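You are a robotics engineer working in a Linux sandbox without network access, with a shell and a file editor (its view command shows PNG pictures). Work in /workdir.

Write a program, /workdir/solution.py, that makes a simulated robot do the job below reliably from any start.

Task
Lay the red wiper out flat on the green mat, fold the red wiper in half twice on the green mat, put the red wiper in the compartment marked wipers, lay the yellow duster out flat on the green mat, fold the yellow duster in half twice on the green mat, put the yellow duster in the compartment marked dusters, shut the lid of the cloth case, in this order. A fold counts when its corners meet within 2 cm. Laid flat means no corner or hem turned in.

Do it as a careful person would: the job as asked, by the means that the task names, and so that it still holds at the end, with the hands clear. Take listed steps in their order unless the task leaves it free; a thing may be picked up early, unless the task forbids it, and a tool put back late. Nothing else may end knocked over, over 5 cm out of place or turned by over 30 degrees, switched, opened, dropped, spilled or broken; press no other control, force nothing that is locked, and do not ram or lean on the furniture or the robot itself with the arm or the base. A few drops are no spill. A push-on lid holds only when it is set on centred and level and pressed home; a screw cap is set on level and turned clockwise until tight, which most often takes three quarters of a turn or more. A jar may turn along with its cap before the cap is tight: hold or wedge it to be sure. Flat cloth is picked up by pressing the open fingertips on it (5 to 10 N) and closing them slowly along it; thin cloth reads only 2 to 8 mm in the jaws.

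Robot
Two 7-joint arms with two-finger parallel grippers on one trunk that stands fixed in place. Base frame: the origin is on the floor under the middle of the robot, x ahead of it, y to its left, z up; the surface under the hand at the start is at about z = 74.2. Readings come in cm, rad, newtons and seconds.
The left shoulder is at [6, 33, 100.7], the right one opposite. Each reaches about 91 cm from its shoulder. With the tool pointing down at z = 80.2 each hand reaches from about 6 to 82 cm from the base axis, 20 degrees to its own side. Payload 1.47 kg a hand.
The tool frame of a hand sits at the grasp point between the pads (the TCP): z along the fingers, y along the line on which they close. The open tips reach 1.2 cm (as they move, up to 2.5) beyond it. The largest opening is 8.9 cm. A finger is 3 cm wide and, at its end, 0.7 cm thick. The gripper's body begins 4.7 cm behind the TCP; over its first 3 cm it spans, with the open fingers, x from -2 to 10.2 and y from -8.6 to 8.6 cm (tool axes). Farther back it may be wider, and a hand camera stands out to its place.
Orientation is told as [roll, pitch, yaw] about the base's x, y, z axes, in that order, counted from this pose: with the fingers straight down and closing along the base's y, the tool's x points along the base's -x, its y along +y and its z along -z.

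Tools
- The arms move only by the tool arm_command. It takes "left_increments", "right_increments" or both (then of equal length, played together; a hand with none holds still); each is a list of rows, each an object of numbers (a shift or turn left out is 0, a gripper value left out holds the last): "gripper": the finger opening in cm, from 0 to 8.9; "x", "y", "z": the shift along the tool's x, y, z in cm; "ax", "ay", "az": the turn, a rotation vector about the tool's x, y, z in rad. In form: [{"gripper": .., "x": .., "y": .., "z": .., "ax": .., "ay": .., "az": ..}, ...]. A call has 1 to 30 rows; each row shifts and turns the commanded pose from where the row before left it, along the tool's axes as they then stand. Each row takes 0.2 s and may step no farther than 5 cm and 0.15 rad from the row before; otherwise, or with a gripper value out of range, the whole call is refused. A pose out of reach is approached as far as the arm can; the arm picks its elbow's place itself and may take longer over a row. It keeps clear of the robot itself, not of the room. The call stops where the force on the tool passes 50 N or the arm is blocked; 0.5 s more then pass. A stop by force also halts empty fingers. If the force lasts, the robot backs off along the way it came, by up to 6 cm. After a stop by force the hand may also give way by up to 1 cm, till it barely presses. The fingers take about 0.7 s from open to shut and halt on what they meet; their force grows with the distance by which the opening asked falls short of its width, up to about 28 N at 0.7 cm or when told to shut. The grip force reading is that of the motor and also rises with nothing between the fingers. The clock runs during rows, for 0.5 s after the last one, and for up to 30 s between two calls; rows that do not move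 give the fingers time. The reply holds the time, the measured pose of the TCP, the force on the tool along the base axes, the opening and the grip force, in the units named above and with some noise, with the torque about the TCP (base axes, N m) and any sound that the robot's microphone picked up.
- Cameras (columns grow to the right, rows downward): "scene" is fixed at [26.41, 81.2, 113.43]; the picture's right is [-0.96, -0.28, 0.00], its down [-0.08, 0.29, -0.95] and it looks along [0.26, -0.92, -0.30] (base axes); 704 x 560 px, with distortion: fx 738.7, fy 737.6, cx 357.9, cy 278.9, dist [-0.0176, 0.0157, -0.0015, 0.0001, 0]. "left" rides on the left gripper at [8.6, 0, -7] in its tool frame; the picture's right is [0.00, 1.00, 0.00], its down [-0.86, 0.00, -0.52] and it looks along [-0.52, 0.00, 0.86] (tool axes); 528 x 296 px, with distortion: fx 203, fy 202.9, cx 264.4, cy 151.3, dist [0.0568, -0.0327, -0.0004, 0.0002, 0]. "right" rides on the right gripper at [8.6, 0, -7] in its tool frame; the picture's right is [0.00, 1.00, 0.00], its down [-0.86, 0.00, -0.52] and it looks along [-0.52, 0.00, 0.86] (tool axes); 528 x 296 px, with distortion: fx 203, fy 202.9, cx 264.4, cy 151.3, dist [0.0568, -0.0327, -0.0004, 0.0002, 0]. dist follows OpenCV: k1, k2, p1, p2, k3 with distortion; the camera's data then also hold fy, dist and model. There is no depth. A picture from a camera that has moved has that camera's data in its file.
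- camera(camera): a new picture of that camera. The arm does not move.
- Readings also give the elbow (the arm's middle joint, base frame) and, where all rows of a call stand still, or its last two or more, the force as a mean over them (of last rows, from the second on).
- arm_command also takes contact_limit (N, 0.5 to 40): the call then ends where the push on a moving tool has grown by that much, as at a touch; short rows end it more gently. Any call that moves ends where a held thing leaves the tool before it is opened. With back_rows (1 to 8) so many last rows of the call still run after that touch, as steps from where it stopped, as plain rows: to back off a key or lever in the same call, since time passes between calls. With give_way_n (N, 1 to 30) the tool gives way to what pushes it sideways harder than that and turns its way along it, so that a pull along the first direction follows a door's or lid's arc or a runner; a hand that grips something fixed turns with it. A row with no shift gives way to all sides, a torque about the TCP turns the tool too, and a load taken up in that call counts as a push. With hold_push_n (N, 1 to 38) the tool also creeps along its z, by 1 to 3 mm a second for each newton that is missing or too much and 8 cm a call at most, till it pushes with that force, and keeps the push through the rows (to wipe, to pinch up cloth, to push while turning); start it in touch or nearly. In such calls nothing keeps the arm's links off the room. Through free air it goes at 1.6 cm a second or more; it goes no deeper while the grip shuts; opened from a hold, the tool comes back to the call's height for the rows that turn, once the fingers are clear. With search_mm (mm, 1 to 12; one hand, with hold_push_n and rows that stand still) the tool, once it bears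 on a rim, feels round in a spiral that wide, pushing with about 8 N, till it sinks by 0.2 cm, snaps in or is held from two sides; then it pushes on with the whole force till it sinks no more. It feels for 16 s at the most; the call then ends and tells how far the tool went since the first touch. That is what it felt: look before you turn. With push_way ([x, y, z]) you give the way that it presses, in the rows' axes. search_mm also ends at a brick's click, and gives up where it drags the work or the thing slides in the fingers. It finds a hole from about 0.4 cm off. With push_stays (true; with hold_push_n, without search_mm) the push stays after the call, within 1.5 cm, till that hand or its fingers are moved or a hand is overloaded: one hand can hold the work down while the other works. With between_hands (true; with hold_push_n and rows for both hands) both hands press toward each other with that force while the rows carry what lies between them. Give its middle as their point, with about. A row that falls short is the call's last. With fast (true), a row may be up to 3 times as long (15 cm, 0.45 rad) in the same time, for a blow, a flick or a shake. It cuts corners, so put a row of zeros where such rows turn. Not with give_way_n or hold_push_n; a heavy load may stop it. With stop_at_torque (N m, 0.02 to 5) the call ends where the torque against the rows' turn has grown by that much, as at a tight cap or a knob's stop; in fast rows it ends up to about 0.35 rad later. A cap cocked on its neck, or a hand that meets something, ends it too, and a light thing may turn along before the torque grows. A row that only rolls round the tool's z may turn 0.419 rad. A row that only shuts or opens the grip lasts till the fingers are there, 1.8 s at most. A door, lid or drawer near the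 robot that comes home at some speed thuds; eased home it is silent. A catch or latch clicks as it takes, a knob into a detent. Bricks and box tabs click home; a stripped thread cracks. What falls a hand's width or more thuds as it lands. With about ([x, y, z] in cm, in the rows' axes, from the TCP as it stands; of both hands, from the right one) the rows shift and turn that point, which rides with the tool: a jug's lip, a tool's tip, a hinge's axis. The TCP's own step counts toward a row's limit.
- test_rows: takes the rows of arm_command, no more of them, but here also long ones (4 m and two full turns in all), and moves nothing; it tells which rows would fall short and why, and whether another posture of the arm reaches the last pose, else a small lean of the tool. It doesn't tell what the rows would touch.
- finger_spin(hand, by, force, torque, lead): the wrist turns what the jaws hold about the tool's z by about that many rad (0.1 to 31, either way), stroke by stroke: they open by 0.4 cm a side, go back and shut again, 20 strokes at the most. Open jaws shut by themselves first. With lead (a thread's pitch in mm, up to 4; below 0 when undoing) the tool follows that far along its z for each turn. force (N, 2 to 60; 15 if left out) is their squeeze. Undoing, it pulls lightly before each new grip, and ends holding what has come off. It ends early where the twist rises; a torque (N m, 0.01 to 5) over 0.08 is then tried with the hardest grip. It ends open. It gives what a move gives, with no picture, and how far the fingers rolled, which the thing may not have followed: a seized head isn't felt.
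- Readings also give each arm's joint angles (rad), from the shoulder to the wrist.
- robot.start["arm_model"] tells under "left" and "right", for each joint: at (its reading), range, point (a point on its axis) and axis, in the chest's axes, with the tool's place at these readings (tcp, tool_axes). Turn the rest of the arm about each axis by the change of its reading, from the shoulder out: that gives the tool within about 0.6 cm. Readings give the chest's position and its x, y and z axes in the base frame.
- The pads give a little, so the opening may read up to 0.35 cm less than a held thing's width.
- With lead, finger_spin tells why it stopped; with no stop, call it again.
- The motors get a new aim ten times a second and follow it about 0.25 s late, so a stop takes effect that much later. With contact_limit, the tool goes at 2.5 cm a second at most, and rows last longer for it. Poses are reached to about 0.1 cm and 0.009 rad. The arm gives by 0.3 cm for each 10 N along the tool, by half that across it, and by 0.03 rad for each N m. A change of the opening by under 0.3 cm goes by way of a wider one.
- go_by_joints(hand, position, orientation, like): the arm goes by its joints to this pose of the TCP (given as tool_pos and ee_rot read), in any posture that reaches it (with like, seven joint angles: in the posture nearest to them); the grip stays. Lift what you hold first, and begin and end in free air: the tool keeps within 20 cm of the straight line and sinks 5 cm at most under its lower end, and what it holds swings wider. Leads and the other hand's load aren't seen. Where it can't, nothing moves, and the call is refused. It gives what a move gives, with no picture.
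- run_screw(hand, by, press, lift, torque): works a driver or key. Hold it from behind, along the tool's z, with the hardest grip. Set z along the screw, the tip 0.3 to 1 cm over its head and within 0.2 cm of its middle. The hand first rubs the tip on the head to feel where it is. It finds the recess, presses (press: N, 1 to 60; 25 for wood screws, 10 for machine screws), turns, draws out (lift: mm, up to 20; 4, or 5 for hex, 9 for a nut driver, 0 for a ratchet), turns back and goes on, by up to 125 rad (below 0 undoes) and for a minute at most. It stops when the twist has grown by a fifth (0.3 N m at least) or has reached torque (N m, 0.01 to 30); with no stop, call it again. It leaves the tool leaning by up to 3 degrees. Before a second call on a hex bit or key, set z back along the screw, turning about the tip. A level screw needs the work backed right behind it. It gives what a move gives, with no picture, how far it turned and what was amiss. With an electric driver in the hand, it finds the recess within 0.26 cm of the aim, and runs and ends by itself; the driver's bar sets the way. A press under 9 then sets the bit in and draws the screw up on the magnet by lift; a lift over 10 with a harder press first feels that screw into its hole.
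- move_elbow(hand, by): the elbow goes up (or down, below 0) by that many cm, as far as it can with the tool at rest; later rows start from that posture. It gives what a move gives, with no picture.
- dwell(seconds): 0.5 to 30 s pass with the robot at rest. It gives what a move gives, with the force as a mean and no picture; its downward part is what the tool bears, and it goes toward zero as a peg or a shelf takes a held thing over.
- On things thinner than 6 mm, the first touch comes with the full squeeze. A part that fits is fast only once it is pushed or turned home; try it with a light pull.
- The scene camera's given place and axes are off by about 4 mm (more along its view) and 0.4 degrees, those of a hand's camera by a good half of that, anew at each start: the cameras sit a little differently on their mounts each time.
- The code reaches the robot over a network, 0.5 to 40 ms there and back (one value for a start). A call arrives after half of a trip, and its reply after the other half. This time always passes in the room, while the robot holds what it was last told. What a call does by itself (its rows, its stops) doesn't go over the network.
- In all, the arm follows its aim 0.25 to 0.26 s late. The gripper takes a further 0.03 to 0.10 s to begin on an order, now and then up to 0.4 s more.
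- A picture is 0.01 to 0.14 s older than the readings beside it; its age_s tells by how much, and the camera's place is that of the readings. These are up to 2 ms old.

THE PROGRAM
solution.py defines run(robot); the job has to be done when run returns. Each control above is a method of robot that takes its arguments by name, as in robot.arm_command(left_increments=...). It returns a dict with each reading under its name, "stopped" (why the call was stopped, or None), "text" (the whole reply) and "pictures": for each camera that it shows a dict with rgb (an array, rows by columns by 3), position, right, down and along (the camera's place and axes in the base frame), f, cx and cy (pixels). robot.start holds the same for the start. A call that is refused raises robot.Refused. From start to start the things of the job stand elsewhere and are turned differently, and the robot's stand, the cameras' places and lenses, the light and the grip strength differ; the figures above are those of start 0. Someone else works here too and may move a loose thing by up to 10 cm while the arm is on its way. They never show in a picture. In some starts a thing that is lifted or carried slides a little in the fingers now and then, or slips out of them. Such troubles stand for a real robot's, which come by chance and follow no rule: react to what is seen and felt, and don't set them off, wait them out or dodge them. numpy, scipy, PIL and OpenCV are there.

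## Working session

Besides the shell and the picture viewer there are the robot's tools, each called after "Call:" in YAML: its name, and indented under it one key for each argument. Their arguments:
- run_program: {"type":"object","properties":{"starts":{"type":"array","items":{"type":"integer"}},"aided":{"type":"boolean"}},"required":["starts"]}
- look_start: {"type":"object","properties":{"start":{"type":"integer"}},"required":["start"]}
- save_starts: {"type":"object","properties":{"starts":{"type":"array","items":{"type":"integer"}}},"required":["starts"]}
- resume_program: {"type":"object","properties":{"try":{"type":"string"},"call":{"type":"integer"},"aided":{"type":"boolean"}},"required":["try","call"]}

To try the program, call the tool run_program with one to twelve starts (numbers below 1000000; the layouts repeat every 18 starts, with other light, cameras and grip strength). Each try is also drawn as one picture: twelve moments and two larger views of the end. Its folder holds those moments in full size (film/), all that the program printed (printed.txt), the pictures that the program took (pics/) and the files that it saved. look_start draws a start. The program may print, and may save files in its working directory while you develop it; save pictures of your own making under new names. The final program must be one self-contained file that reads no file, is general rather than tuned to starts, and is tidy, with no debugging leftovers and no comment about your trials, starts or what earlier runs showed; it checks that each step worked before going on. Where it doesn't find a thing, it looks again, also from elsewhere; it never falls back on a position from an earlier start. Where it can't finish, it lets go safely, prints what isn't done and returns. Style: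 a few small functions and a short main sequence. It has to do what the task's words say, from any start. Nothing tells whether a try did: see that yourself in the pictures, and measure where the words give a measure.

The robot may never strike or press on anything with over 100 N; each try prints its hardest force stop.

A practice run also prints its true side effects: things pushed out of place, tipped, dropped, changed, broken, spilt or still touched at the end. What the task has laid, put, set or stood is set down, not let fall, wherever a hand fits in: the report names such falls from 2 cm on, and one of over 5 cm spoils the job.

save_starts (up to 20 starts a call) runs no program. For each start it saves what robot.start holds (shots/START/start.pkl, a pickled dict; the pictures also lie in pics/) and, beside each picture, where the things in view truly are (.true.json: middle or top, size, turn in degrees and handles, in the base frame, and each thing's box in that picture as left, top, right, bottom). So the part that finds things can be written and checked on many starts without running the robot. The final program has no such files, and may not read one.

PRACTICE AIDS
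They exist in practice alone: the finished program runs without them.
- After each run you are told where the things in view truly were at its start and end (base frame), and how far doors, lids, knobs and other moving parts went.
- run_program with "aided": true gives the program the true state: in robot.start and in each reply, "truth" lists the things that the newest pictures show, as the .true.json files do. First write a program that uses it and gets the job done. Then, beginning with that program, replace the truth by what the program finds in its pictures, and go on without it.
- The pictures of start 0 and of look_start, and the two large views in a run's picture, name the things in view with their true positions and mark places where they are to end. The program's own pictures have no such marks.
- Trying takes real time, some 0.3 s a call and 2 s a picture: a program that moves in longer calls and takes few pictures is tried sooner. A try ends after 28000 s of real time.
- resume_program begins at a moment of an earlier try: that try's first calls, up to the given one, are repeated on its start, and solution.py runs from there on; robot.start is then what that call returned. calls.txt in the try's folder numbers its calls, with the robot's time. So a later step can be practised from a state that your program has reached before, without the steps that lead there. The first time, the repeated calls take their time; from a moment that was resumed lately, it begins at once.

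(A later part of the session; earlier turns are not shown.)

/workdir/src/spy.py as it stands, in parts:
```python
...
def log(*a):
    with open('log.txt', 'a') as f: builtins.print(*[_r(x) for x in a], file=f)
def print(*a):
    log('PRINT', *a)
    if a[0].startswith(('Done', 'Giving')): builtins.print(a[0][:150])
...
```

```bash
cd /workdir; for s in 0 6; do echo "--- $s"; cut -c1-230 runs/023_start$s/log.txt | awk '/shut_lid/{f=1} f' | head -60; done
```

```text
--- 0
>> shut_lid
#48 t=98.5 real=212  l:[47.96,50.01,110.25] f=[-0.6,0.0,0.7] w=4.51 q=[-0.3,-0.1,-0.1,1.7,-0.0,1.5,-0.4] ez=130 r:[52.6,-11.38,103.7] f=[0.4,-0.7,0.3] w=4.53 q=[0.3,-0.2,0.1,2.2,0.0,0.6,0.0] ez=130 
#49 t=101.5 real=217  r:[54.99,-10.17,98.04] f=[-0.4,0.0,-1.0] w=4.53 q=[0.3,-0.1,0.2,2.2,-0.0,0.5,0.1] ez=130 
#50 t=117.5 real=251  r:[66.29,-38.11,82.03] f=[-0.7,0.7,0.5] w=4.53 q=[-0.3,0.8,-0.1,1.4,0.9,1.3,-1.0] ez=117  heard: thud
#51 t=118.8 real=255  r:[65.82,-42.38,85.92] f=[1.4,-0.6,0.0] w=4.53 q=[-0.3,0.8,-0.1,1.4,0.8,1.4,-1.0] ez=118 
#52 t=122.5 real=262  l:[47.97,50.0,110.13] f=[0.5,0.7,0.6] w=4.51 q=[-0.3,-0.1,-0.1,1.7,-0.0,1.5,-0.4] ez=130 r:[60.14,-26.05,114.94] f=[0.2,-0.3,-0.5] w=4.53 q=[0.2,-0.0,-0.0,1.7,-0.0,1.2,0.2] ez=130 
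#53 t=123.7 real=264  r:[60.16,-26.06,114.92] f=[-0.1,0.1,-0.5] w=8.87 q=[0.2,-0.0,-0.0,1.7,-0.1,1.2,0.2] ez=130 
#54 pic pics/069_right.png [60.16, -26.06, 114.92, 3.14, 0.35, 0.0] 8.87
== fit_case None [[61.9, -25.8, 76.4], 114.0]
== is_shut False
#55 t=125.4 real=269  l:[47.97,49.98,110.23] f=[0.7,-0.2,0.1] w=4.51 q=[-0.3,-0.1,-0.1,1.7,-0.0,1.5,-0.4] ez=130 r:[59.87,-26.04,114.75] f=[0.5,0.4,-0.1] w=8.87 q=[0.2,-0.0,-0.0,1.7,-0.1,1.2,0.2] ez=130 
#56 pic pics/072_right.png [59.87, -26.04, 114.75, 3.14, 0.35, 0.0] 8.87
== fit_case None [[61.9, -25.8, 76.4], 114.0]
#57 t=128.1 real=275  l:[48.04,50.05,110.2] f=[1.1,0.0,0.3] w=4.51 q=[-0.3,-0.1,-0.1,1.7,-0.0,1.5,-0.4] ez=130 r:[58.27,-4.9,114.71] f=[-0.5,-0.2,-0.8] w=8.87 q=[0.4,0.2,0.2,1.4,-0.2,1.3,0.6] ez=129 
#58 pic pics/074_right.png [58.27, -4.9, 114.71, 3.14, 0.35, 0.0] 8.87
== fit_case None [[61.9, -25.8, 76.4], 114.0]
#59 t=131.3 real=282  l:[47.97,50.02,110.21] f=[-0.5,-0.7,0.5] w=4.51 q=[-0.3,-0.1,-0.1,1.7,-0.0,1.5,-0.4] ez=131 r:[58.39,-35.14,114.57] f=[0.6,-0.2,-0.8] w=8.87 q=[0.1,-0.1,-0.1,1.8,0.0,1.1,-0.0] ez=131 
#60 pic pics/077_right.png [58.39, -35.14, 114.57, 3.14, 0.35, 0.0] 8.87
== fit_case None [[61.9, -25.8, 76.4], 114.0]
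#61 t=134.3 real=290  l:[49.21,29.89,114.71] f=[0.0,-0.2,-0.3] w=4.51 q=[-0.2,-0.4,0.2,2.0,0.1,1.2,0.0] ez=130 r:[47.82,-51.77,110.25] f=[-0.1,0.2,0.1] w=8.87 q=[-0.1,-0.1,-0.3,1.7,-0.0,1.5,-0.4] ez=130 
#62 t=135.4 real=292  l:[49.21,29.91,114.71] f=[-0.3,0.3,-0.2] w=8.88 q=[-0.2,-0.4,0.2,2.0,0.1,1.2,0.0] ez=130 
#63 pic pics/080_left.png [49.21, 29.91, 114.71, 3.14, 0.35, 0.01] 8.88
== fit_case None [[61.9, -25.8, 76.4], 114.0]
#64 t=138.6 real=300  l:[48.05,50.19,109.97] f=[0.0,-0.4,0.2] w=8.88 q=[-0.3,-0.1,-0.1,1.7,-0.0,1.5,-0.4] ez=130 r:[39.31,-55.21,114.49] f=[0.1,0.0,0.2] w=8.87 q=[-0.1,-0.5,-0.4,2.1,-0.1,1.2,-0.5] ez=129 
#65 pic pics/083_right.png [39.31, -55.21, 114.49, 3.14, 0.35, 0.0] 8.87
== fit_case None [[61.9, -25.8, 76.4], 114.0]
#66 t=143.1 real=313  l:[48.19,49.86,110.2] f=[-0.3,0.1,-0.2] w=8.88 q=[-0.3,-0.1,-0.1,1.7,-0.0,1.5,-0.4] ez=130 r:[34.57,-9.82,114.68] f=[-0.2,0.0,0.0] w=8.87 q=[-0.0,-0.7,0.5,2.1,0.2,1.3,0.5] ez=126 
#67 pic pics/085_right.png [34.57, -9.82, 114.68, 3.14, 0.35, -0.0] 8.87
== fit_case None [[61.9, -25.8, 76.4], 114.0]
#68 t=147.6 real=322  l:[44.19,54.83,114.75] f=[-0.2,0.3,-0.3] w=8.88 q=[-0.4,-0.4,-0.2,2.0,0.1,1.2,-0.6] ez=130 r:[47.88,-52.32,110.39] f=[0.5,-0.1,0.9] w=8.87 q=[-0.2,-0.1,-0.2,1.7,-0.0,1.5,-0.4] ez=130 
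#69 pic pics/088_left.png [44.19, 54.83, 114.75, 3.14, 0.36, 0.0] 8.88
== fit_case None [[61.9, -25.8, 76.4], 114.0]
PRINT shut_lid: the open case is not to be seen; trying again
#70 t=149.9 real=329  l:[44.17,54.85,114.75] f=[0.1,0.6,0.6] w=8.88 q=[-0.4,-0.4,-0.2,2.0,0.1,1.2,-0.6] ez=130 r:[47.87,-52.28,110.44] f=[0.8,0.2,0.2] w=8.87 q=[-0.2,-0.1,-0.2,1.7,-0.0,1.5,-0.4] ez=130 
#71 t=151.4 real=332  l:[48.08,50.14,110.17] f=[-0.2,-0.1,0.2] w=8.88 q=[-0.3,-0.1,-0.1,1.7,-0.0,1.5,-0.4] ez=130 
#72 t=152.1 real=334 go_by_joints l:[48.05,50.19,110.16] f=[1.0,0.4,0.1] w=8.88 q=[-0.3,-0.1,-0.1,1.7,-0.0,1.5,-0.4] ez=130 
#73 t=152.9 real=335 go_by_joints r:[47.92,-52.26,110.47] f=[-0.6,0.0,-0.5] w=8.87 q=[-0.2,-0.0,-0.2,1.7,-0.0,1.5,-0.4] ez=130 
#74 t=153.6 real=336 go_by_joints l:[48.05,50.19,110.17] f=[-0.8,-0.6,-0.3] w=8.88 q=[-0.3,-0.1,-0.1,1.7,-0.0,1.5,-0.4] ez=130 
#75 t=154.3 real=337 go_by_joints r:[47.92,-52.26,110.47] f=[0.3,-0.1,-0.4] w=8.87 q=[-0.2,-0.0,-0.2,1.7,-0.0,1.5,-0.4] ez=130 
>> shut_lid
#76 t=158.3 real=343  l:[47.96,50.0,110.21] f=[-0.1,-0.1,0.3] w=4.54 q=[-0.3,-0.1,-0.1,1.7,-0.0,1.5,-0.4] ez=130 r:[52.87,-11.53,103.47] f=[-0.5,-0.1,1.1] w=4.52 q=[0.1,-0.2,0.3,2.2,0.1,0.6,-0.0] ez=130 
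#77 t=161.1 real=349  r:[54.85,-10.04,98.42] f=[-0.6,0.0,-0.3] w=4.52 q=[0.1,-0.1,0.4,2.2,0.0,0.5,0.0] ez=130 
#78 t=177.9 real=378  r:[66.25,-38.17,81.97] f=[-0.3,-0.5,-0.1] w=4.52 q=[-0.4,0.8,0.1,1.5,0.8,1.2,-1.0] ez=118 
#79 t=179.2 real=382  r:[65.79,-42.42,86.11] f=[0.0,0.0,0.6] w=4.52 q=[-0.4,0.8,0.0,1.4,0.7,1.4,-1.0] ez=119 
#80 t=183.7 real=390  l:[47.95,50.04,110.21] f=[-0.5,-0.2,0.4] w=4.54 q=[-0.3,-0.1,-0.1,1.7,-0.0,1.5,-0.4] ez=130 r:[59.95,-26.16,114.78] f=[-0.2,0.0,0.8] w=4.52 q=[-0.0,-0.0,0.2,1.7,-0.0,1.2,0.2] ez=130 
#81 t=184.8 real=391  r:[59.95,-26.17,114.77] f=[0.5,-0.3,0.2] w=8.9 q=[-0.0,-0.0,0.2,1.7,-0.0,1.2,0.2] ez=130 
#82 pic pics/103_right.png [59.95, -26.17, 114.77, 3.14, 0.35, 0.0] 8.9
== fit_case None [[61.9, -25.8, 76.4], 114.0]
== is_shut False
#83 t=186.5 real=396  l:[48.09,49.95,110.21] f=[-0.1,-0.5,0.1] w=4.54 q=[-0.3,-0.1,-0.1,1.7,-0.0,1.5,-0.4] ez=130 r:[59.86,-25.91,114.63] f=[0.3,-0.2,-0.1] w=8.9 q=[-0.0,-0.0,0.2,1.7,-0.0,1.1,0.2] ez=130 
#84 pic pics/105_right.png [59.86, -25.91, 114.63, 3.14, 0.35, 0.0] 8.9
== fit_case None [[61.9, -25.8, 76.4], 114.0]
#85 t=189.1 real=403  l:[47.92,50.05,110.13] f=[-0.8,-0.6,0.6] w=4.54 q=[-0.3,-0.1,-0.1,1.7,-0.0,1.5,-0.4] ez=130 r:[58.61,-4.86,114.57] f=[-0.5,-0.3,0.4] w=8.9 q=[0.2,0.2,0.4,1.4,-0.3,1.3,0.6] ez=128 
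#86 pic pics/108_right.png [58.61, -4.86, 114.57, 3.14, 0.35, 0.0] 8.9
== fit_case None [[61.9, -25.8, 76.4], 114.0]
#87 t=192.8 real=412  l:[48.01,49.96,110.28] f=[0.8,0.2,0.4] w=4.54 q=[-0.3,-0.1,-0.1,1.7,-0.0,1.5,-0.4] ez=130 r:[58.02,-35.06,114.83] f=[-0.4,0.5,-0.6] w=8.9 q=[-0.1,-0.1,0.0,1.8,0.0,1.1,-0.1] ez=130 
#88 pic pics/110_right.png [58.02, -35.06, 114.83, 3.14, 0.35, -0.0] 8.9
== fit_case None [[61.9, -25.8, 76.4], 114.0]
#89 t=195.7 real=420  l:[49.17,29.96,114.56] f=[-0.3,-0.1,0.5] w=4.54 q=[-0.2,-0.4,0.2,2.1,0.1,1.2,-0.0] ez=129 r:[48.07,-52.05,110.15] f=[-0.3,0.1,0.8] w=8.9 q=[-0.3,-0.1,-0.2,1.7,-0.0,1.5,-0.4] ez=130 
#90 t=196.8 real=423  l:[49.17,29.98,114.57] f=[-0.6,-0.6,-0.3] w=8.86 q=[-0.2,-0.4,0.2,2.1,0.1,1.2,-0.0] ez=129 
--- 6
>> shut_lid
#48 t=103.3 real=217  l:[48.0,49.9,110.27] f=[0.0,-0.8,0.1] w=4.49 q=[-0.2,-0.1,-0.1,1.7,-0.0,1.5,-0.4] ez=130 r:[42.2,-30.66,99.5] f=[0.1,0.3,-0.4] w=4.5 q=[0.1,-0.3,-0.5,2.4,0.7,1.3,-2.4] ez=130 
#49 t=106.5 real=224  r:[42.99,-26.65,95.51] f=[3.8,-0.7,0.2] w=4.55 q=[0.2,-0.3,-0.4,2.5,0.8,1.1,-2.5] ez=130 stopped in row 2 (right hand): the force on the tool changed by as much as was asked; the commanded pose now l
#50 t=107.8 real=226  r:[42.13,-30.97,99.34] f=[-0.9,0.5,-0.3] w=4.47 q=[0.1,-0.3,-0.5,2.4,0.7,1.3,-2.4] ez=130 
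#51 t=113.2 real=236  l:[48.03,50.17,110.22] f=[-0.8,0.2,-0.4] w=4.49 q=[-0.2,-0.1,-0.1,1.7,-0.0,1.5,-0.4] ez=130 r:[65.46,-20.21,115.15] f=[-0.4,-0.4,0.2] w=4.47 q=[0.2,0.2,0.0,1.4,-0.1,1.2,0.3] ez=128 
#52 t=114.3 real=238  r:[65.45,-20.21,115.17] f=[0.1,-0.1,-0.5] w=8.91 q=[0.2,0.2,0.0,1.4,-0.1,1.2,0.3] ez=128 
#53 pic pics/068_right.png [65.45, -20.21, 115.17, 3.14, 0.35, -0.0] 8.91
== fit_case [65.67, -19.18, 2.51] [[67.2, -20.2, 76.4], 144.0]
== is_shut True
#54 t=115.6 real=242  l:[48.04,50.17,110.22] f=[0.2,0.0,0.2] w=4.49 q=[-0.2,-0.1,-0.1,1.7,-0.0,1.5,-0.4] ez=130 r:[65.45,-20.21,115.17] f=[-0.2,-0.1,0.3] w=8.91 q=[0.2,0.2,0.0,1.4,-0.1,1.2,0.3] ez=128 
#55 t=118.9 real=248  r:[48.27,-51.99,109.9] f=[-0.2,-0.8,-0.7] w=8.91 q=[-0.1,-0.0,-0.3,1.7,-0.0,1.5,-0.4] ez=130 
#56 t=120.5 real=250 go_by_joints r:[48.26,-52.02,109.9] f=[0.0,-0.5,-1.0] w=8.91 q=[-0.1,-0.0,-0.3,1.7,-0.0,1.5,-0.4] ez=130 
#57 t=121.4 real=252 go_by_joints l:[48.03,50.17,110.22] f=[0.1,-0.3,0.3] w=4.49 q=[-0.2,-0.1,-0.1,1.7,-0.0,1.5,-0.4] ez=130 
#58 t=122.2 real=254 go_by_joints r:[48.26,-52.01,109.89] f=[-0.2,0.3,-0.3] w=8.91 q=[-0.1,-0.0,-0.3,1.7,-0.0,1.5,-0.4] ez=130 
#59 t=123.0 real=256 go_by_joints l:[48.04,50.17,110.22] f=[-0.4,0.7,-0.2] w=4.49 q=[-0.2,-0.1,-0.1,1.7,-0.0,1.5,-0.4] ez=130 
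```

```bash
cd /workdir; grep -h -E "MOUNT" runs/023_start*/log.txt | python3 -c "
import sys,json,numpy as np
for l in sys.stdin:
    m=np.array(json.loads(l[6:])); print(np.round(np.degrees(m[:3]),2), np.round(m[3:],2))"; grep -E "PRINT|REFUSED|go_by" runs/023_start*/log.txt | cut -c1-220
```

```text
[-0.24 -0.11  0.2 ] [0.36 0.07 0.49]
[-0.18 -0.03 -0.24] [ 0.44 -0.06 -0.06]
[-0.14  0.14  0.34] [0.16 0.06 1.09]
[-0.21  0.03  0.2 ] [ 0.18 -0.21  0.45]
[-0.23 -0.12  0.17] [ 0.25  0.44 -0.35]
[-0.13 -0.25  0.1 ] [ 0.18 -0.23  0.27]
[-0.05 -0.01 -0.  ] [-0.03 -0.1   0.28]
[-0.3   0.08  0.13] [-0.12  0.06 -0.08]
[-0.44 -0.08  0.31] [0.22 0.16 0.51]
[-0.2  -0.19  0.04] [ 0.04  0.07 -0.04]
[ 0.08 -0.05  0.18] [-0.03  0.06  0.22]
[ 0.04 -0.15  0.32] [ 0.3   0.19 -0.22]
runs/023_start0/log.txt:#3 t=7.4 real=14 go_by_joints l:[47.99,50.17,110.18] f=[0.9,-0.1,-0.2] w=8.87 q=[-0.3,-0.1,-0.0,1.7,0.0,1.5,-0.4] ez=130 
runs/023_start0/log.txt:#5 t=14.3 real=27 go_by_joints r:[47.89,-51.95,110.25] f=[0.3,0.3,-0.6] w=8.88 q=[-0.1,-0.1,-0.3,1.7,-0.0,1.5,-0.4] ez=130 
runs/023_start0/log.txt:#6 t=15.0 real=29 go_by_joints l:[48.02,50.17,110.17] f=[-0.4,-0.1,0.3] w=8.87 q=[-0.3,-0.1,-0.0,1.7,0.0,1.5,-0.4] ez=130 
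runs/023_start0/log.txt:#7 t=15.9 real=30 go_by_joints r:[47.89,-51.95,110.26] f=[-1.6,-0.2,-0.1] w=8.88 q=[-0.1,-0.1,-0.3,1.7,-0.0,1.5,-0.4] ez=130 
runs/023_start0/log.txt:PRINT shut_lid: the open case is not to be seen; trying again
runs/023_start0/log.txt:#72 t=152.1 real=334 go_by_joints l:[48.05,50.19,110.16] f=[1.0,0.4,0.1] w=8.88 q=[-0.3,-0.1,-0.1,1.7,-0.0,1.5,-0.4] ez=130 
runs/023_start0/log.txt:#73 t=152.9 real=335 go_by_joints r:[47.92,-52.26,110.47] f=[-0.6,0.0,-0.5] w=8.87 q=[-0.2,-0.0,-0.2,1.7,-0.0,1.5,-0.4] ez=130 
runs/023_start0/log.txt:#74 t=153.6 real=336 go_by_joints l:[48.05,50.19,110.17] f=[-0.8,-0.6,-0.3] w=8.88 q=[-0.3,-0.1,-0.1,1.7,-0.0,1.5,-0.4] ez=130 
runs/023_start0/log.txt:#75 t=154.3 real=337 go_by_joints r:[47.92,-52.26,110.47] f=[0.3,-0.1,-0.4] w=8.87 q=[-0.2,-0.0,-0.2,1.7,-0.0,1.5,-0.4] ez=130 
runs/023_start1/log.txt:#3 t=7.2 real=15 go_by_joints l:[47.9,49.96,110.18] f=[-0.3,0.3,0.1] w=8.87 q=[-0.2,-0.1,-0.1,1.7,-0.0,1.5,-0.4] ez=130 
runs/023_start1/log.txt:#5 t=14.4 real=30 go_by_joints r:[47.85,-52.06,110.17] f=[-0.6,-0.1,-0.1] w=8.9 q=[-0.2,-0.1,-0.2,1.7,-0.0,1.5,-0.4] ez=130 
runs/023_start1/log.txt:#6 t=15.1 real=31 go_by_joints l:[47.89,49.99,110.14] f=[0.6,0.5,-0.2] w=8.87 q=[-0.2,-0.1,-0.1,1.7,-0.0,1.5,-0.4] ez=130 
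runs/023_start1/log.txt:#7 t=15.8 real=32 go_by_joints r:[47.87,-52.09,110.18] f=[0.3,-0.1,0.4] w=8.9 q=[-0.2,-0.1,-0.2,1.7,-0.0,1.5,-0.4] ez=130 
runs/023_start1/log.txt:#57 t=132.9 real=287 go_by_joints r:[48.05,-52.11,110.25] f=[-0.3,0.1,-0.1] w=8.85 q=[-0.2,-0.1,-0.2,1.7,-0.0,1.5,-0.4] ez=130 
runs/023_start1/log.txt:#58 t=133.7 real=288 go_by_joints l:[47.97,50.0,110.16] f=[0.5,1.1,0.7] w=4.48 q=[-0.2,-0.1,-0.1,1.8,-0.0,1.5,-0.4] ez=130 
runs/023_start1/log.txt:#59 t=134.4 real=290 go_by_joints r:[48.03,-52.1,110.19] f=[-0.6,-0.3,0.2] w=8.85 q=[-0.2,-0.1,-0.2,1.7,-0.0,1.5,-0.4] ez=130 
runs/023_start1/log.txt:#60 t=135.2 real=291 go_by_joints l:[47.97,50.0,110.16] f=[-0.5,0.1,0.6] w=4.48 q=[-0.2,-0.1,-0.1,1.8,-0.0,1.5,-0.4] ez=130 
runs/023_start10/log.txt:#3 t=8.6 real=14 go_by_joints l:[48.08,50.0,110.11] f=[-0.1,0.4,0.3] w=8.87 q=[-0.3,-0.1,-0.1,1.7,-0.0,1.5,-0.4] ez=131 
runs/023_start10/log.txt:#5 t=15.1 real=26 go_by_joints r:[48.04,-52.01,110.18] f=[-0.2,0.3,0.1] w=8.87 q=[-0.2,-0.1,-0.2,1.7,-0.0,1.5,-0.4] ez=130 
runs/023_start10/log.txt:#6 t=15.8 real=27 go_by_joints l:[48.05,50.0,110.13] f=[0.2,0.3,0.2] w=8.87 q=[-0.3,-0.1,-0.1,1.7,-0.0,1.5,-0.4] ez=130 
runs/023_start10/log.txt:#7 t=16.5 real=28 go_by_joints r:[48.05,-52.01,110.18] f=[0.9,-0.1,-0.8] w=8.87 q=[-0.2,-0.1,-0.2,1.7,-0.0,1.5,-0.4] ez=130 
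runs/023_start10/log.txt:PRINT shut_lid: the right arm fell short; trying again
runs/023_start10/log.txt:REFUSED go_by_joints it found no way there; nothing moved
runs/023_start10/log.txt:REFUSED go_by_joints it found no way there; nothing moved
runs/023_start11/log.txt:#3 t=8.1 real=13 go_by_joints r:[47.99,-52.02,110.18] f=[0.3,-0.4,-0.5] w=8.9 q=[-0.2,-0.1,-0.2,1.7,-0.0,1.5,-0.4] ez=130 
runs/023_start11/log.txt:#5 t=14.6 real=24 go_by_joints r:[47.98,-52.03,110.19] f=[-0.2,0.5,-0.2] w=8.9 q=[-0.2,-0.1,-0.2,1.7,-0.0,1.5,-0.4] ez=130 
runs/023_start11/log.txt:#55 t=132.6 real=279 go_by_joints r:[47.82,-52.09,110.3] f=[0.0,-0.3,-1.2] w=8.85 q=[-0.3,-0.1,-0.1,1.7,-0.0,1.5,-0.4] ez=130 
runs/023_start11/log.txt:#56 t=133.3 real=281 go_by_joints r:[47.83,-52.09,110.29] f=[-0.5,0.4,0.3] w=8.85 q=[-0.3,-0.1,-0.1,1.7,-0.0,1.5,-0.4] ez=130 
runs/023_start2/log.txt:#3 t=7.5 real=15 go_by_joints l:[48.1,50.03,110.19] f=[-0.1,-1.1,-0.2] w=8.89 q=[-0.5,-0.1,0.1,1.7,0.0,1.5,-0.4] ez=130 
runs/023_start2/log.txt:#5 t=14.2 real=26 go_by_joints r:[47.93,-52.04,110.19] f=[0.6,-0.5,-0.2] w=8.91 q=[-0.1,-0.1,-0.3,1.7,-0.0,1.5,-0.4] ez=130 
runs/023_start2/log.txt:#6 t=15.2 real=28 go_by_joints l:[48.1,50.02,110.19] f=[0.8,0.2,-1.2] w=8.89 q=[-0.5,-0.1,0.1,1.7,0.0,1.5,-0.4] ez=130 
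runs/023_start2/log.txt:#7 t=16.1 real=29 go_by_joints r:[47.94,-52.04,110.19] f=[0.7,-0.3,-0.2] w=8.91 q=[-0.1,-0.1,-0.3,1.7,-0.0,1.5,-0.4] ez=130 
runs/023_start2/log.txt:#55 t=116.9 real=243 go_by_joints r:[47.84,-52.03,109.89] f=[0.7,-0.2,0.0] w=8.92 q=[-0.4,-0.1,-0.1,1.7,-0.0,1.5,-0.4] ez=130 
runs/023_start2/log.txt:#56 t=117.8 real=244 go_by_joints l:[48.03,49.99,110.12] f=[-0.2,-0.5,-0.4] w=4.44 q=[-0.5,-0.1,0.1,1.7,0.0,1.5,-0.4] ez=130 
runs/023_start2/log.txt:#57 t=118.7 real=246 go_by_joints r:[47.84,-52.03,109.89] f=[0.6,0.3,0.0] w=8.92 q=[-0.4,-0.1,-0.1,1.7,-0.0,1.5,-0.4] ez=130 
runs/023_start2/log.txt:#58 t=119.6 real=249 go_by_joints l:[48.03,49.99,110.11] f=[-0.4,0.0,-0.8] w=4.44 q=[-0.5,-0.1,0.1,1.7,0.0,1.5,-0.4] ez=130 
runs/023_start3/log.txt:#3 t=7.8 real=12 go_by_joints r:[47.89,-52.05,110.27] f=[-1.0,0.8,-0.3] w=8.89 q=[-0.2,-0.1,-0.2,1.7,-0.0,1.5,-0.4] ez=130 
runs/023_start3/log.txt:#5 t=15.5 real=25 go_by_joints l:[48.1,50.08,110.27] f=[-0.9,-0.8,0.1] w=8.84 q=[-0.3,-0.1,-0.1,1.7,-0.0,1.5,-0.4] ez=130 
runs/023_start3/log.txt:#6 t=16.2 real=26 go_by_joints r:[47.92,-52.06,110.23] f=[-0.4,-0.5,0.3] w=8.89 q=[-0.2,-0.1,-0.2,1.7,-0.0,1.5,-0.4] ez=130 
runs/023_start3/log.txt:#7 t=16.9 real=27 go_by_joints l:[48.09,50.09,110.28] f=[0.2,-1.3,-0.1] w=8.84 q=[-0.3,-0.1,-0.1,1.7,-0.0,1.5,-0.4] ez=130 
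runs/023_start3/log.txt:#55 t=131.3 real=268 go_by_joints r:[48.1,-52.01,110.26] f=[0.0,0.6,-0.6] w=8.83 q=[-0.1,-0.1,-0.3,1.7,-0.0,1.5,-0.4] ez=130 
runs/023_start3/log.txt:#56 t=132.1 real=270 go_by_joints l:[47.91,49.95,110.2] f=[-0.3,-0.8,0.0] w=4.48 q=[-0.3,-0.1,-0.1,1.7,-0.0,1.5,-0.4] ez=130 
runs/023_start3/log.txt:#57 t=132.9 real=271 go_by_joints r:[48.11,-52.01,110.26] f=[0.1,-0.3,0.3] w=8.83 q=[-0.1,-0.1,-0.3,1.7,-0.0,1.5,-0.4] ez=130 
runs/023_start3/log.txt:#58 t=133.7 real=272 go_by_joints l:[47.91,49.95,110.2] f=[-0.7,-0.1,-0.2] w=4.48 q=[-0.3,-0.1,-0.1,1.7,-0.0,1.5,-0.4] ez=130 
runs/023_start4/log.txt:#3 t=8.4 real=17 go_by_joints r:[48.04,-52.07,110.24] f=[0.6,0.4,0.0] w=8.9 q=[-0.2,-0.1,-0.2,1.7,-0.0,1.5,-0.4] ez=130 
runs/023_start4/log.txt:#5 t=15.3 real=31 go_by_joints l:[48.06,50.08,110.18] f=[-0.1,0.3,0.4] w=8.89 q=[-0.2,-0.1,-0.1,1.7,-0.0,1.5,-0.4] ez=130 
runs/023_start4/log.txt:#6 t=16.1 real=32 go_by_joints r:[48.04,-52.05,110.24] f=[0.0,-1.1,0.3] w=8.9 q=[-0.2,-0.1,-0.2,1.7,-0.0,1.5,-0.4] ez=130 
runs/023_start4/log.txt:#7 t=16.9 real=34 go_by_joints l:[48.05,50.08,110.18] f=[-0.1,0.1,-0.7] w=8.89 q=[-0.2,-0.1,-0.1,1.7,-0.0,1.5,-0.4] ez=130 
runs/023_start4/log.txt:#55 t=124.9 real=272 go_by_joints r:[48.0,-52.07,110.31] f=[0.3,0.9,0.5] w=8.89 q=[-0.3,-0.0,-0.1,1.7,0.0,1.5,-0.4] ez=130 
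runs/023_start4/log.txt:#56 t=125.7 real=274 go_by_joints l:[48.05,50.02,110.22] f=[-0.6,0.2,-0.2] w=4.48 q=[-0.2,-0.1,-0.1,1.7,-0.0,1.5,-0.4] ez=130 
runs/023_start4/log.txt:#57 t=126.5 real=275 go_by_joints r:[48.0,-52.06,110.3] f=[-0.2,-0.6,0.7] w=8.89 q=[-0.4,-0.0,-0.1,1.7,0.0,1.5,-0.4] ez=130 
runs/023_start4/log.txt:#58 t=127.3 real=277 go_by_joints l:[48.05,50.03,110.22] f=[0.2,0.2,-0.5] w=4.48 q=[-0.2,-0.1,-0.1,1.7,-0.0,1.5,-0.4] ez=130 
runs/023_start5/log.txt:#3 t=7.9 real=13 go_by_joints r:[48.02,-52.02,110.18] f=[0.2,0.3,0.5] w=8.87 q=[-0.2,-0.1,-0.2,1.7,-0.0,1.5,-0.4] ez=130 
runs/023_start5/log.txt:#5 t=14.6 real=23 go_by_joints l:[48.06,50.05,110.23] f=[0.6,-0.1,0.0] w=8.89 q=[-0.2,-0.1,-0.2,1.7,-0.0,1.5,-0.4] ez=130 
runs/023_start5/log.txt:#6 t=15.3 real=24 go_by_joints r:[48.05,-52.0,110.17] f=[1.5,0.4,0.1] w=8.87 q=[-0.2,-0.1,-0.2,1.7,-0.0,1.5,-0.4] ez=130 
runs/023_start5/log.txt:#7 t=16.3 real=26 go_by_joints l:[48.05,50.05,110.23] f=[-0.4,0.8,0.2] w=8.89 q=[-0.2,-0.1,-0.2,1.7,-0.0,1.5,-0.4] ez=130 
runs/023_start5/log.txt:PRINT move_case: a move was stopped (stopped in row 26 (right hand): the held thing left the tool; the commanded pose is now the measured one); trying again
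runs/023_start5/log.txt:#22 t=51.0 real=96 go_by_joints l:[48.04,50.03,110.27] f=[-0.2,0.4,0.3] w=2.79 q=[-0.4,-0.1,-0.0,1.7,-0.0,1.5,-0.4] ez=130 
runs/023_start5/log.txt:#24 t=56.6 real=106 go_by_joints r:[48.11,-51.89,110.31] f=[0.3,0.2,0.4] w=2.47 q=[-0.4,-0.1,-0.0,1.7,-0.0,1.5,-0.4] ez=130 
runs/023_start5/log.txt:#25 t=57.4 real=107 go_by_joints l:[48.05,50.04,110.26] f=[-0.1,-0.9,-0.9] w=2.79 q=[-0.4,-0.1,-0.0,1.7,-0.0,1.5,-0.4] ez=130 
runs/023_start5/log.txt:#26 t=58.2 real=108 go_by_joints r:[48.1,-51.89,110.32] f=[-0.5,-0.1,0.5] w=2.47 q=[-0.4,-0.1,-0.0,1.7,-0.0,1.5,-0.4] ez=130 
runs/023_start5/log.txt:PRINT move_case: the case is no longer where it was seen; trying again
runs/023_start5/log.txt:#33 t=69.0 real=132 go_by_joints l:[47.94,49.99,110.25] f=[-0.4,-0.1,1.0] w=2.79 q=[-0.4,-0.1,-0.0,1.7,-0.0,1.5,-0.4] ez=130 
runs/023_start5/log.txt:#35 t=73.0 real=139 go_by_joints r:[48.18,-52.41,110.39] f=[0.2,-0.1,0.0] w=2.77 q=[-0.5,-0.0,0.1,1.7,0.0,1.5,-0.4] ez=130 
runs/023_start5/log.txt:#36 t=73.7 real=141 go_by_joints l:[47.95,49.97,110.25] f=[-0.5,0.3,-0.5] w=2.79 q=[-0.4,-0.1,-0.0,1.7,-0.0,1.5,-0.4] ez=130 
runs/023_start5/log.txt:#37 t=74.7 real=143 go_by_joints r:[48.18,-52.42,110.39] f=[0.1,0.6,0.4] w=2.77 q=[-0.5,-0.0,0.1,1.7,0.0,1.5,-0.4] ez=130 
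runs/023_start5/log.txt:#83 t=184.1 real=364 go_by_joints r:[48.0,-52.18,110.12] f=[-0.2,0.1,0.5] w=8.88 q=[-0.2,-0.1,-0.2,1.7,-0.0,1.5,-0.4] ez=130 
runs/023_start5/log.txt:#84 t=184.8 real=365 go_by_joints l:[48.03,50.03,110.22] f=[-0.7,0.1,-0.8] w=4.47 q=[-0.3,-0.1,-0.0,1.7,-0.0,1.5,-0.4] ez=130 
runs/023_start5/log.txt:#85 t=185.5 real=367 go_by_joints r:[48.0,-52.17,110.13] f=[0.2,0.1,0.0] w=8.88 q=[-0.2,-0.1,-0.2,1.7,-0.0,1.5,-0.4] ez=130 
runs/023_start5/log.txt:#86 t=186.2 real=368 go_by_joints l:[48.03,50.03,110.22] f=[-0.1,-0.2,0.1] w=4.47 q=[-0.3,-0.1,-0.0,1.7,-0.0,1.5,-0.4] ez=130 
runs/023_start6/log.txt:#3 t=7.5 real=12 go_by_joints r:[48.2,-51.89,110.13] f=[0.0,-0.4,0.1] w=8.89 q=[-0.1,-0.0,-0.3,1.7,-0.0,1.5,-0.4] ez=130 
runs/023_start6/log.txt:#5 t=14.0 real=23 go_by_joints l:[48.08,49.98,110.18] f=[-0.1,0.2,-0.8] w=8.88 q=[-0.2,-0.1,-0.1,1.7,-0.0,1.5,-0.4] ez=130 
runs/023_start6/log.txt:#6 t=14.9 real=25 go_by_joints r:[48.19,-51.88,110.12] f=[0.9,-0.1,-0.4] w=8.89 q=[-0.1,-0.0,-0.3,1.7,-0.0,1.5,-0.4] ez=130 
runs/023_start6/log.txt:#7 t=15.7 real=26 go_by_joints l:[48.07,49.98,110.18] f=[-0.5,0.5,-0.1] w=8.88 q=[-0.2,-0.1,-0.1,1.7,-0.0,1.5,-0.4] ez=130 
runs/023_start6/log.txt:#56 t=120.5 real=250 go_by_joints r:[48.26,-52.02,109.9] f=[0.0,-0.5,-1.0] w=8.91 q=[-0.1,-0.0,-0.3,1.7,-0.0,1.5,-0.4] ez=130 
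runs/023_start6/log.txt:#57 t=121.4 real=252 go_by_joints l:[48.03,50.17,110.22] f=[0.1,-0.3,0.3] w=4.49 q=[-0.2,-0.1,-0.1,1.7,-0.0,1.5,-0.4] ez=130 
runs/023_start6/log.txt:#58 t=122.2 real=254 go_by_joints r:[48.26,-52.01,109.89] f=[-0.2,0.3,-0.3] w=8.91 q=[-0.1,-0.0,-0.3,1.7,-0.0,1.5,-0.4] ez=130 
runs/023_start6/log.txt:#59 t=123.0 real=256 go_by_joints l:[48.04,50.17,110.22] f=[-0.4,0.7,-0.2] w=4.49 q=[-0.2,-0.1,-0.1,1.7,-0.0,1.5,-0.4] ez=130 
runs/023_start7/log.txt:#3 t=8.1 real=12 go_by_joints r:[47.85,-52.04,110.2] f=[0.4,0.0,-0.2] w=8.87 q=[-0.2,-0.1,-0.2,1.7,-0.0,1.5,-0.4] ez=131 
runs/023_start7/log.txt:#5 t=15.8 real=25 go_by_joints l:[48.15,49.94,110.19] f=[0.5,0.5,-1.0] w=8.88 q=[-0.3,-0.1,-0.1,1.7,-0.0,1.5,-0.4] ez=130 
runs/023_start7/log.txt:#6 t=16.6 real=26 go_by_joints r:[47.89,-52.04,110.18] f=[-0.2,-0.1,-0.5] w=8.87 q=[-0.2,-0.1,-0.2,1.7,-0.0,1.5,-0.4] ez=131 
runs/023_start7/log.txt:#7 t=17.4 real=27 go_by_joints l:[48.13,49.94,110.23] f=[1.0,-0.8,-0.6] w=8.88 q=[-0.3,-0.1,-0.1,1.7,-0.0,1.5,-0.4] ez=130 
runs/023_start7/log.txt:#55 t=124.5 real=252 go_by_joints r:[47.83,-52.06,110.13] f=[0.3,1.0,0.1] w=8.86 q=[-0.0,-0.1,-0.4,1.7,-0.0,1.5,-0.4] ez=130 
runs/023_start7/log.txt:#56 t=125.3 real=253 go_by_joints l:[47.97,50.08,110.25] f=[-0.4,0.5,-0.3] w=4.48 q=[-0.3,-0.1,-0.1,1.8,0.0,1.5,-0.4] ez=130 
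runs/023_start7/log.txt:#57 t=126.3 real=254 go_by_joints r:[47.83,-52.07,110.15] f=[-0.4,0.2,0.4] w=8.86 q=[-0.0,-0.1,-0.4,1.7,-0.0,1.5,-0.4] ez=130 
runs/023_start7/log.txt:#58 t=127.1 real=255 go_by_joints l:[47.97,50.08,110.25] f=[-0.3,0.3,-0.4] w=4.48 q=[-0.3,-0.1,-0.1,1.8,0.0,1.5,-0.4] ez=130 
runs/023_start8/log.txt:#3 t=7.5 real=11 go_by_joints r:[47.96,-51.91,110.2] f=[0.5,1.1,0.1] w=8.86 q=[-0.1,-0.1,-0.3,1.7,-0.0,1.5,-0.4] ez=130 
runs/023_start8/log.txt:#5 t=14.7 real=22 go_by_joints l:[48.1,50.1,110.12] f=[-0.5,-0.5,-0.2] w=8.89 q=[-0.3,-0.1,-0.1,1.7,-0.0,1.5,-0.4] ez=130 
runs/023_start8/log.txt:#6 t=15.6 real=24 go_by_joints r:[47.97,-51.91,110.21] f=[-0.3,1.0,-0.5] w=8.86 q=[-0.1,-0.1,-0.3,1.7,-0.0,1.5,-0.4] ez=130 
runs/023_start8/log.txt:#7 t=16.4 real=25 go_by_joints l:[48.09,50.11,110.14] f=[-0.5,0.8,0.6] w=8.89 q=[-0.3,-0.1,-0.1,1.7,-0.0,1.5,-0.4] ez=130 
runs/023_start8/log.txt:PRINT shut_lid: the open case is not to be seen; trying again
runs/023_start8/log.txt:#72 t=159.0 real=329 go_by_joints l:[48.03,49.98,110.33] f=[0.1,0.2,-0.3] w=8.89 q=[-0.3,-0.1,-0.1,1.7,0.0,1.5,-0.4] ez=130 
runs/023_start8/log.txt:#73 t=159.9 real=331 go_by_joints r:[47.97,-51.89,109.93] f=[-0.2,-0.5,-0.8] w=8.84 q=[-0.4,-0.1,-0.0,1.7,0.0,1.5,-0.4] ez=130 
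runs/023_start8/log.txt:#74 t=160.8 real=332 go_by_joints l:[48.03,49.98,110.34] f=[-1.0,-0.4,0.7] w=8.89 q=[-0.3,-0.1,-0.1,1.7,0.0,1.5,-0.4] ez=130 
runs/023_start8/log.txt:#75 t=161.6 real=334 go_by_joints r:[47.98,-51.89,109.93] f=[-0.1,0.2,0.5] w=8.84 q=[-0.4,-0.1,-0.0,1.7,0.0,1.5,-0.4] ez=130 
runs/023_start8/log.txt:#85 t=196.1 real=396 go_by_joints r:[47.9,-51.91,110.41] f=[0.9,0.4,-0.6] w=8.84 q=[-0.3,-0.1,-0.2,1.7,-0.0,1.5,-0.4] ez=130 
runs/023_start8/log.txt:#86 t=196.9 real=398 go_by_joints l:[48.03,49.92,110.22] f=[-0.4,-0.9,-0.2] w=4.42 q=[-0.3,-0.1,-0.1,1.7,-0.0,1.5,-0.4] ez=130 
runs/023_start8/log.txt:#87 t=197.7 real=399 go_by_joints r:[47.91,-51.92,110.43] f=[-0.8,-1.1,-0.3] w=8.84 q=[-0.3,-0.1,-0.2,1.7,-0.0,1.5,-0.4] ez=130 
runs/023_start8/log.txt:#88 t=198.4 real=401 go_by_joints l:[48.03,49.92,110.22] f=[0.1,0.9,-0.2] w=4.42 q=[-0.3,-0.1,-0.1,1.7,-0.0,1.5,-0.4] ez=130 
runs/023_start9/log.txt:#3 t=7.7 real=11 go_by_joints l:[48.04,50.09,110.2] f=[0.2,0.3,-0.5] w=8.88 q=[-0.4,-0.1,-0.0,1.7,-0.0,1.5,-0.4] ez=130 
runs/023_start9/log.txt:#5 t=14.6 real=22 go_by_joints r:[47.97,-52.07,110.18] f=[-0.8,0.2,-0.6] w=8.86 q=[-0.1,-0.1,-0.4,1.7,-0.0,1.5,-0.4] ez=130 
runs/023_start9/log.txt:#6 t=15.3 real=23 go_by_joints l:[48.03,50.09,110.22] f=[-0.2,0.1,-0.4] w=8.88 q=[-0.4,-0.1,-0.0,1.7,-0.0,1.5,-0.4] ez=130 
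runs/023_start9/log.txt:#7 t=16.3 real=25 go_by_joints r:[47.97,-52.07,110.19] f=[0.3,-0.1,0.8] w=8.86 q=[-0.0,-0.1,-0.4,1.7,-0.0,1.5,-0.4] ez=130 
runs/023_start9/log.txt:PRINT move_case: a move was stopped (stopped in row 10 (right hand): the held thing left the tool; the commanded pose is now the measured one); trying again
runs/023_start9/log.txt:#21 t=38.9 real=75 go_by_joints l:[47.99,50.0,110.22] f=[0.0,0.2,0.9] w=2.79 q=[-0.4,-0.1,-0.0,1.7,-0.0,1.5,-0.4] ez=130 
runs/023_start9/log.txt:#23 t=42.5 real=81 go_by_joints r:[47.93,-52.06,110.17] f=[0.0,0.4,0.1] w=2.51 q=[-0.3,-0.1,-0.2,1.7,-0.0,1.5,-0.4] ez=130 
runs/023_start9/log.txt:#24 t=43.2 real=83 go_by_joints l:[47.98,50.01,110.22] f=[-0.5,-0.4,0.6] w=2.79 q=[-0.4,-0.1,-0.0,1.7,-0.0,1.5,-0.4] ez=130 
runs/023_start9/log.txt:#25 t=44.0 real=85 go_by_joints r:[47.94,-52.06,110.17] f=[-0.4,-0.5,0.2] w=2.51 q=[-0.3,-0.1,-0.2,1.7,-0.0,1.5,-0.4] ez=130 
runs/023_start9/log.txt:PRINT move_case: the case is no longer where it was seen; trying again
runs/023_start9/log.txt:#33 t=56.8 real=112 go_by_joints l:[47.98,50.0,110.23] f=[-0.2,0.0,0.3] w=2.79 q=[-0.4,-0.1,-0.0,1.7,-0.0,1.5,-0.4] ez=130 
runs/023_start9/log.txt:#35 t=62.2 real=122 go_by_joints r:[47.62,-51.97,110.07] f=[-0.1,0.9,0.1] w=2.78 q=[-0.3,-0.1,-0.1,1.7,0.0,1.5,-0.4] ez=130 
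runs/023_start9/log.txt:#36 t=62.9 real=122 go_by_joints l:[47.97,50.0,110.24] f=[0.1,-0.1,0.2] w=2.79 q=[-0.4,-0.1,-0.0,1.7,-0.0,1.5,-0.4] ez=130 
runs/023_start9/log.txt:#37 t=63.6 real=123 go_by_joints r:[47.63,-51.97,110.09] f=[0.9,-1.0,0.3] w=2.78 q=[-0.3,-0.1,-0.1,1.7,0.0,1.5,-0.4] ez=130 
runs/023_start9/log.txt:#82 t=167.3 real=347 go_by_joints r:[47.94,-52.11,110.39] f=[-0.6,-0.1,-0.8] w=8.82 q=[-0.3,-0.1,-0.1,1.7,-0.0,1.5,-0.4] ez=130 
runs/023_start9/log.txt:#83 t=168.0 real=348 go_by_joints l:[48.0,50.01,110.23] f=[-0.1,0.7,-0.6] w=4.46 q=[-0.4,-0.1,-0.0,1.7,0.0,1.5,-0.4] ez=130 
runs/023_start9/log.txt:#84 t=168.7 real=349 go_by_joints r:[47.93,-52.12,110.39] f=[1.1,0.0,0.5] w=8.82 q=[-0.3,-0.1,-0.1,1.7,-0.0,1.5,-0.4] ez=130 
runs/023_start9/log.txt:#85 t=169.4 real=350 go_by_joints l:[48.0,50.02,110.23] f=[0.1,0.0,0.2] w=4.46 q=[-0.4,-0.1,-0.0,1.7,0.0,1.5,-0.4] ez=130 
```

```bash
cd /workdir
cat > dev/lg.sh <<'E'
#!/bin/bash
# lg.sh RUN_START from to [q]: compact log lines
cd /workdir; python3 - "$@" <<'PY'
import sys,re
r,s=sys.argv[1].split('_'); a,b=int(sys.argv[2]),int(sys.argv[3]); n=0
for l in open(f'runs/{r}_start{s}/log.txt'):
    if l.startswith('#'): n=int(l.split()[0][1:])
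    if a<=n<=b:
        l=re.sub(r' real=\d+','',l.rstrip())
        l=re.sub(r'l:\[4[78]\.\d+,(49|50)\.\d+,1(09|10)\.\d+\][^:]*?ez=\d+','',l); l=re.sub(r'r:\[4[78]\.\d+,-5[12]\.\d+,1(09|10)\.\d+\][^:]*?ez=\d+','',l)
        if len(sys.argv)<5: l=re.sub(r' q=\[.*?\] ez=\d+','',l)
        l=l.replace('the force on the tool changed by as much as was asked','CONTACT').split('; the commanded')[0]
        print(l[:220])
PY
E
chmod +x dev/lg.sh; dev/lg.sh 023_5 12 34; echo; dev/lg.sh 023_9 12 34; echo; dev/lg.sh 023_10 47 60 q; grep -c thud runs/023_start*/log.txt | tr '\n' ' '
```

```text
#12 t=27.2   r:[64.42,-20.23,114.83] f=[0.2,0.6,0.7] w=8.87
#13 pic pics/017_right.png [64.42, -20.23, 114.83, 3.14, 0.35, 0.0] 8.87
== fit_case [66.17, -20.11, 0.36] [[66.0, -20.1, 76.4], 20.0]
>> carry_case
#14 t=35.1   r:[67.91,-19.34,96.42] f=[-0.3,0.0,-0.7] w=2.75
#15 t=37.0   r:[67.95,-19.38,84.63] f=[-0.2,0.9,0.0] w=2.75
#16 pic pics/021_right.png [67.95, -19.38, 84.63, 6.64, 0.0, 0.0] 2.75
#17 t=41.0  r:[68.07,-19.43,78.59] f=[0.0,0.4,0.6] w=2.75
#18 t=42.1  r:[68.05,-19.3,78.58] f=[-0.3,1.1,-0.5] w=0.28
#19 t=43.1  r:[68.04,-19.47,79.54] f=[0.7,-0.2,-11.9] w=0.28
#20 t=48.9  r:[56.96,-61.04,80.38] f=[-0.3,-1.4,-0.7] w=0.0 stopped in row 26 (right hand): the held thing left the tool
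PRINT move_case: a move was stopped (stopped in row 26 (right hand): the held thing left the tool
#21 t=50.1   r:[56.85,-60.68,80.15] f=[-3.1,1.0,-1.9] w=2.53
#22 t=51.0 go_by_joints 
#23 t=55.3  
#24 t=56.6 go_by_joints 
#25 t=57.4 go_by_joints 
#26 t=58.2 go_by_joints 
#27 t=60.9   r:[64.59,-20.08,114.67] f=[-0.6,0.2,-0.6] w=2.47
#28 t=62.2  r:[64.59,-20.11,114.65] f=[0.4,-0.6,-0.2] w=8.87
#29 pic pics/038_right.png [64.59, -20.11, 114.65, 3.14, 0.35, -0.0] 8.87
== fit_case [67.76, -63.88, 3.17] [[58.0, -54.7, 76.2], -88.0]
>> carry_case
#30 t=67.2   r:[65.48,-63.81,84.6] f=[-3.8,5.4,3.9] w=2.7
#31 pic pics/041_right.png [65.48, -63.81, 84.6, 3.17, -0.0, -0.01] 2.7
PRINT move_case: the case is no longer where it was seen; trying again
#32 t=68.3   r:[65.5,-63.88,84.57] f=[-2.4,3.2,2.1] w=2.71
#33 t=69.0 go_by_joints 
#34 t=72.0  

#12 t=25.9   r:[72.5,-22.5,114.61] f=[-0.1,0.6,0.7] w=8.86
#13 pic pics/017_right.png [72.5, -22.5, 114.61, 3.14, 0.35, -0.0] 8.86
== fit_case [74.32, -22.55, 3.37] [[74.3, -22.8, 76.4], -167.0]
>> carry_case
#14 t=29.4   r:[72.21,-23.1,84.55] f=[-0.6,0.2,0.7] w=2.77
#15 pic pics/019_right.png [72.21, -23.1, 84.55, 3.37, -0.0, 0.0] 2.77
#16 t=32.7  r:[72.4,-23.04,78.6] f=[-0.2,0.3,0.2] w=2.77
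#17 t=33.8  r:[72.44,-23.19,78.57] f=[0.3,-2.7,0.3] w=0.29
#18 t=34.7  r:[72.28,-22.91,79.51] f=[-0.2,0.9,-11.4] w=0.29
#19 t=37.0  r:[61.72,-43.84,80.46] f=[0.2,-2.5,-1.1] w=0.0 stopped in row 10 (right hand): the held thing left the tool
PRINT move_case: a move was stopped (stopped in row 10 (right hand): the held thing left the tool
#20 t=38.2   r:[61.85,-43.24,80.45] f=[0.5,0.3,-0.7] w=2.51
#21 t=38.9 go_by_joints 
#22 t=41.8  
#23 t=42.5 go_by_joints 
#24 t=43.2 go_by_joints 
#25 t=44.0 go_by_joints 
#26 t=46.8   r:[72.5,-22.53,114.61] f=[-0.1,-0.5,-0.5] w=2.51
#27 t=48.1  r:[72.49,-22.55,114.58] f=[-0.5,0.4,0.3] w=8.86
#28 pic pics/035_right.png [72.49, -22.55, 114.58, 3.14, 0.35, 0.0] 8.86
== fit_case [58.9, -33.87, 1.49] [[68.9, -33.8, 76.4], 177.0]
>> carry_case
#29 t=53.9   r:[59.28,-31.97,85.02] f=[2.9,0.9,3.7] w=2.75
#30 pic pics/039_right.png [59.28, -31.97, 85.02, 1.49, -0.01, 0.0] 2.75
#31 t=55.4  r:[59.29,-31.98,84.35] f=[6.2,-0.9,-0.4] w=2.7 stopped in row 1 (right hand): CONTACT
PRINT move_case: the case is no longer where it was seen; trying again
#32 t=56.1   r:[59.26,-31.98,84.33] f=[4.6,-0.8,0.2] w=2.7
#33 t=56.8 go_by_joints 
#34 t=61.1  

#47 pic pics/062_right.png [47.3, -10.54, 114.58, 3.14, 0.35, -0.0] 8.87
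== fit_case [48.69, -10.52, 0.5] [[48.9, -10.5, 76.4], 29.0]
>> shut_lid
#48 t=113.7   r:[50.14,16.5,99.66] f=[-0.2,-0.9,0.1] w=4.49 q=[-1.6,-0.9,2.4,1.1,-0.3,1.4,-1.9] ez=117
#49 t=116.7  r:[53.57,13.86,95.64] f=[-3.8,-0.4,1.5] w=4.53 q=[-1.6,-0.9,2.4,1.2,-0.3,1.2,-1.9] ez=116
#50 t=130.8  r:[31.62,4.76,81.32] f=[0.3,0.9,0.0] w=4.53 q=[-0.8,-0.8,2.1,2.1,-0.1,0.9,0.6] ez=119  heard: thud
#51 t=131.9  r:[29.25,6.5,84.03] f=[0.0,-0.3,0.2] w=4.53 q=[-0.8,-0.7,2.1,2.1,-0.2,1.0,0.7] ez=121  right hand out of reach, approached as far as the arm can: row 3 (row 3: the arm would meet the other arm; short by 0.6 
PRINT shut_lid: the right arm fell short; trying again
#52 t=132.7   r:[29.25,6.49,84.01] f=[0.4,0.5,0.6] w=4.53 q=[-0.8,-0.7,2.1,2.1,-0.2,1.0,0.7] ez=121
REFUSED go_by_joints it found no way there; nothing moved
#53 t=133.4  r:[29.22,6.45,84.96] f=[-1.4,0.0,-0.7] w=4.53 q=[-0.8,-0.7,2.1,2.1,-0.2,1.0,0.7] ez=122  right hand out of reach, approached as far as the arm can: row 1 (row 1: the arm would meet the other arm; short by 3.
REFUSED go_by_joints it found no way there; nothing moved
#54 t=134.1  r:[29.23,6.45,84.95] f=[-0.2,0.9,0.3] w=4.53 q=[-0.8,-0.7,2.1,2.1,-0.2,1.0,0.7] ez=122  right hand out of reach, approached as far as the arm can: row 1 (row 1: the arm would meet the other arm; short by 4.2
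>> shut_lid
#55 t=139.9   r:[49.9,16.36,99.63] f=[0.2,0.5,-0.5] w=4.53 q=[-1.6,-0.9,2.4,1.1,-0.3,1.4,-1.8] ez=117
#56 t=142.9  r:[53.85,13.95,95.42] f=[0.2,-0.9,0.6] w=4.53 q=[-1.7,-0.9,2.4,1.2,-0.3,1.2,-1.8] ez=116
#57 t=157.2  r:[31.51,4.77,81.27] f=[-0.8,-0.5,0.1] w=4.53 q=[-0.8,-0.8,2.1,2.1,-0.2,0.9,0.6] ez=120
#58 t=158.4  r:[29.02,6.46,83.99] f=[-0.5,0.2,-1.4] w=4.53 q=[-0.8,-0.7,2.1,2.1,-0.2,1.0,0.7] ez=121  right hand out of reach, approached as far as the arm can: row 3 (row 3: the arm would meet the other arm; short by 0.
CRASH Traceback (most recent call last):
  File "solution.py", line 1163, in run
    try: (experiment if 'experiment' in globals() else _run)(robot)
         ~~~~~~~~~~~~~~~~~~~~~~~~~~~~~~~~~~~~~~~~~~~~~~~~~~~^^^^^^^
  File "solution.py", line 1175, in experiment
    persist(rig, shut_lid, mat, case, tries=2)
    ~~~~~~~^^^^^^^^^^^^^^^^^^^^^^^^^^^^^^^^^^^
  File "solution.py", line 324, in persist
    return step(rig, *arguments)
  File "solution.py", line 1148, in g
    out = f(*a, **k)
  File "solution.py", line 537, in shut_lid
    rig.move({"right": [shifted(rig.where("right"), back[:2], back[2])]}, 8)
    ~~~~~~~~^^^^^^^^^^^^^^^^^^^^^^^^^^^^^^^^^^^^^^^^^^^^^^^^^^^^^^^^^^^^^^^^
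  File "solution.py", line 271, in move
    raise Trouble(f"the {hand} arm fell short")
<run_path>.Trouble: the right arm fell short

runs/023_start0/log.txt:1 runs/023_start1/log.txt:1 runs/023_start10/log.txt:1 runs/023_start11/log.txt:1 runs/023_start2/log.txt:1 runs/023_start3/log.txt:1 runs/023_start4/log.txt:1 runs/023_start5/log.txt:1 runs/023_start6/log.txt:0 runs/023_start7/log.txt:1 runs/023_start8/log.txt:1 runs/023_start9/log.txt:1 
```

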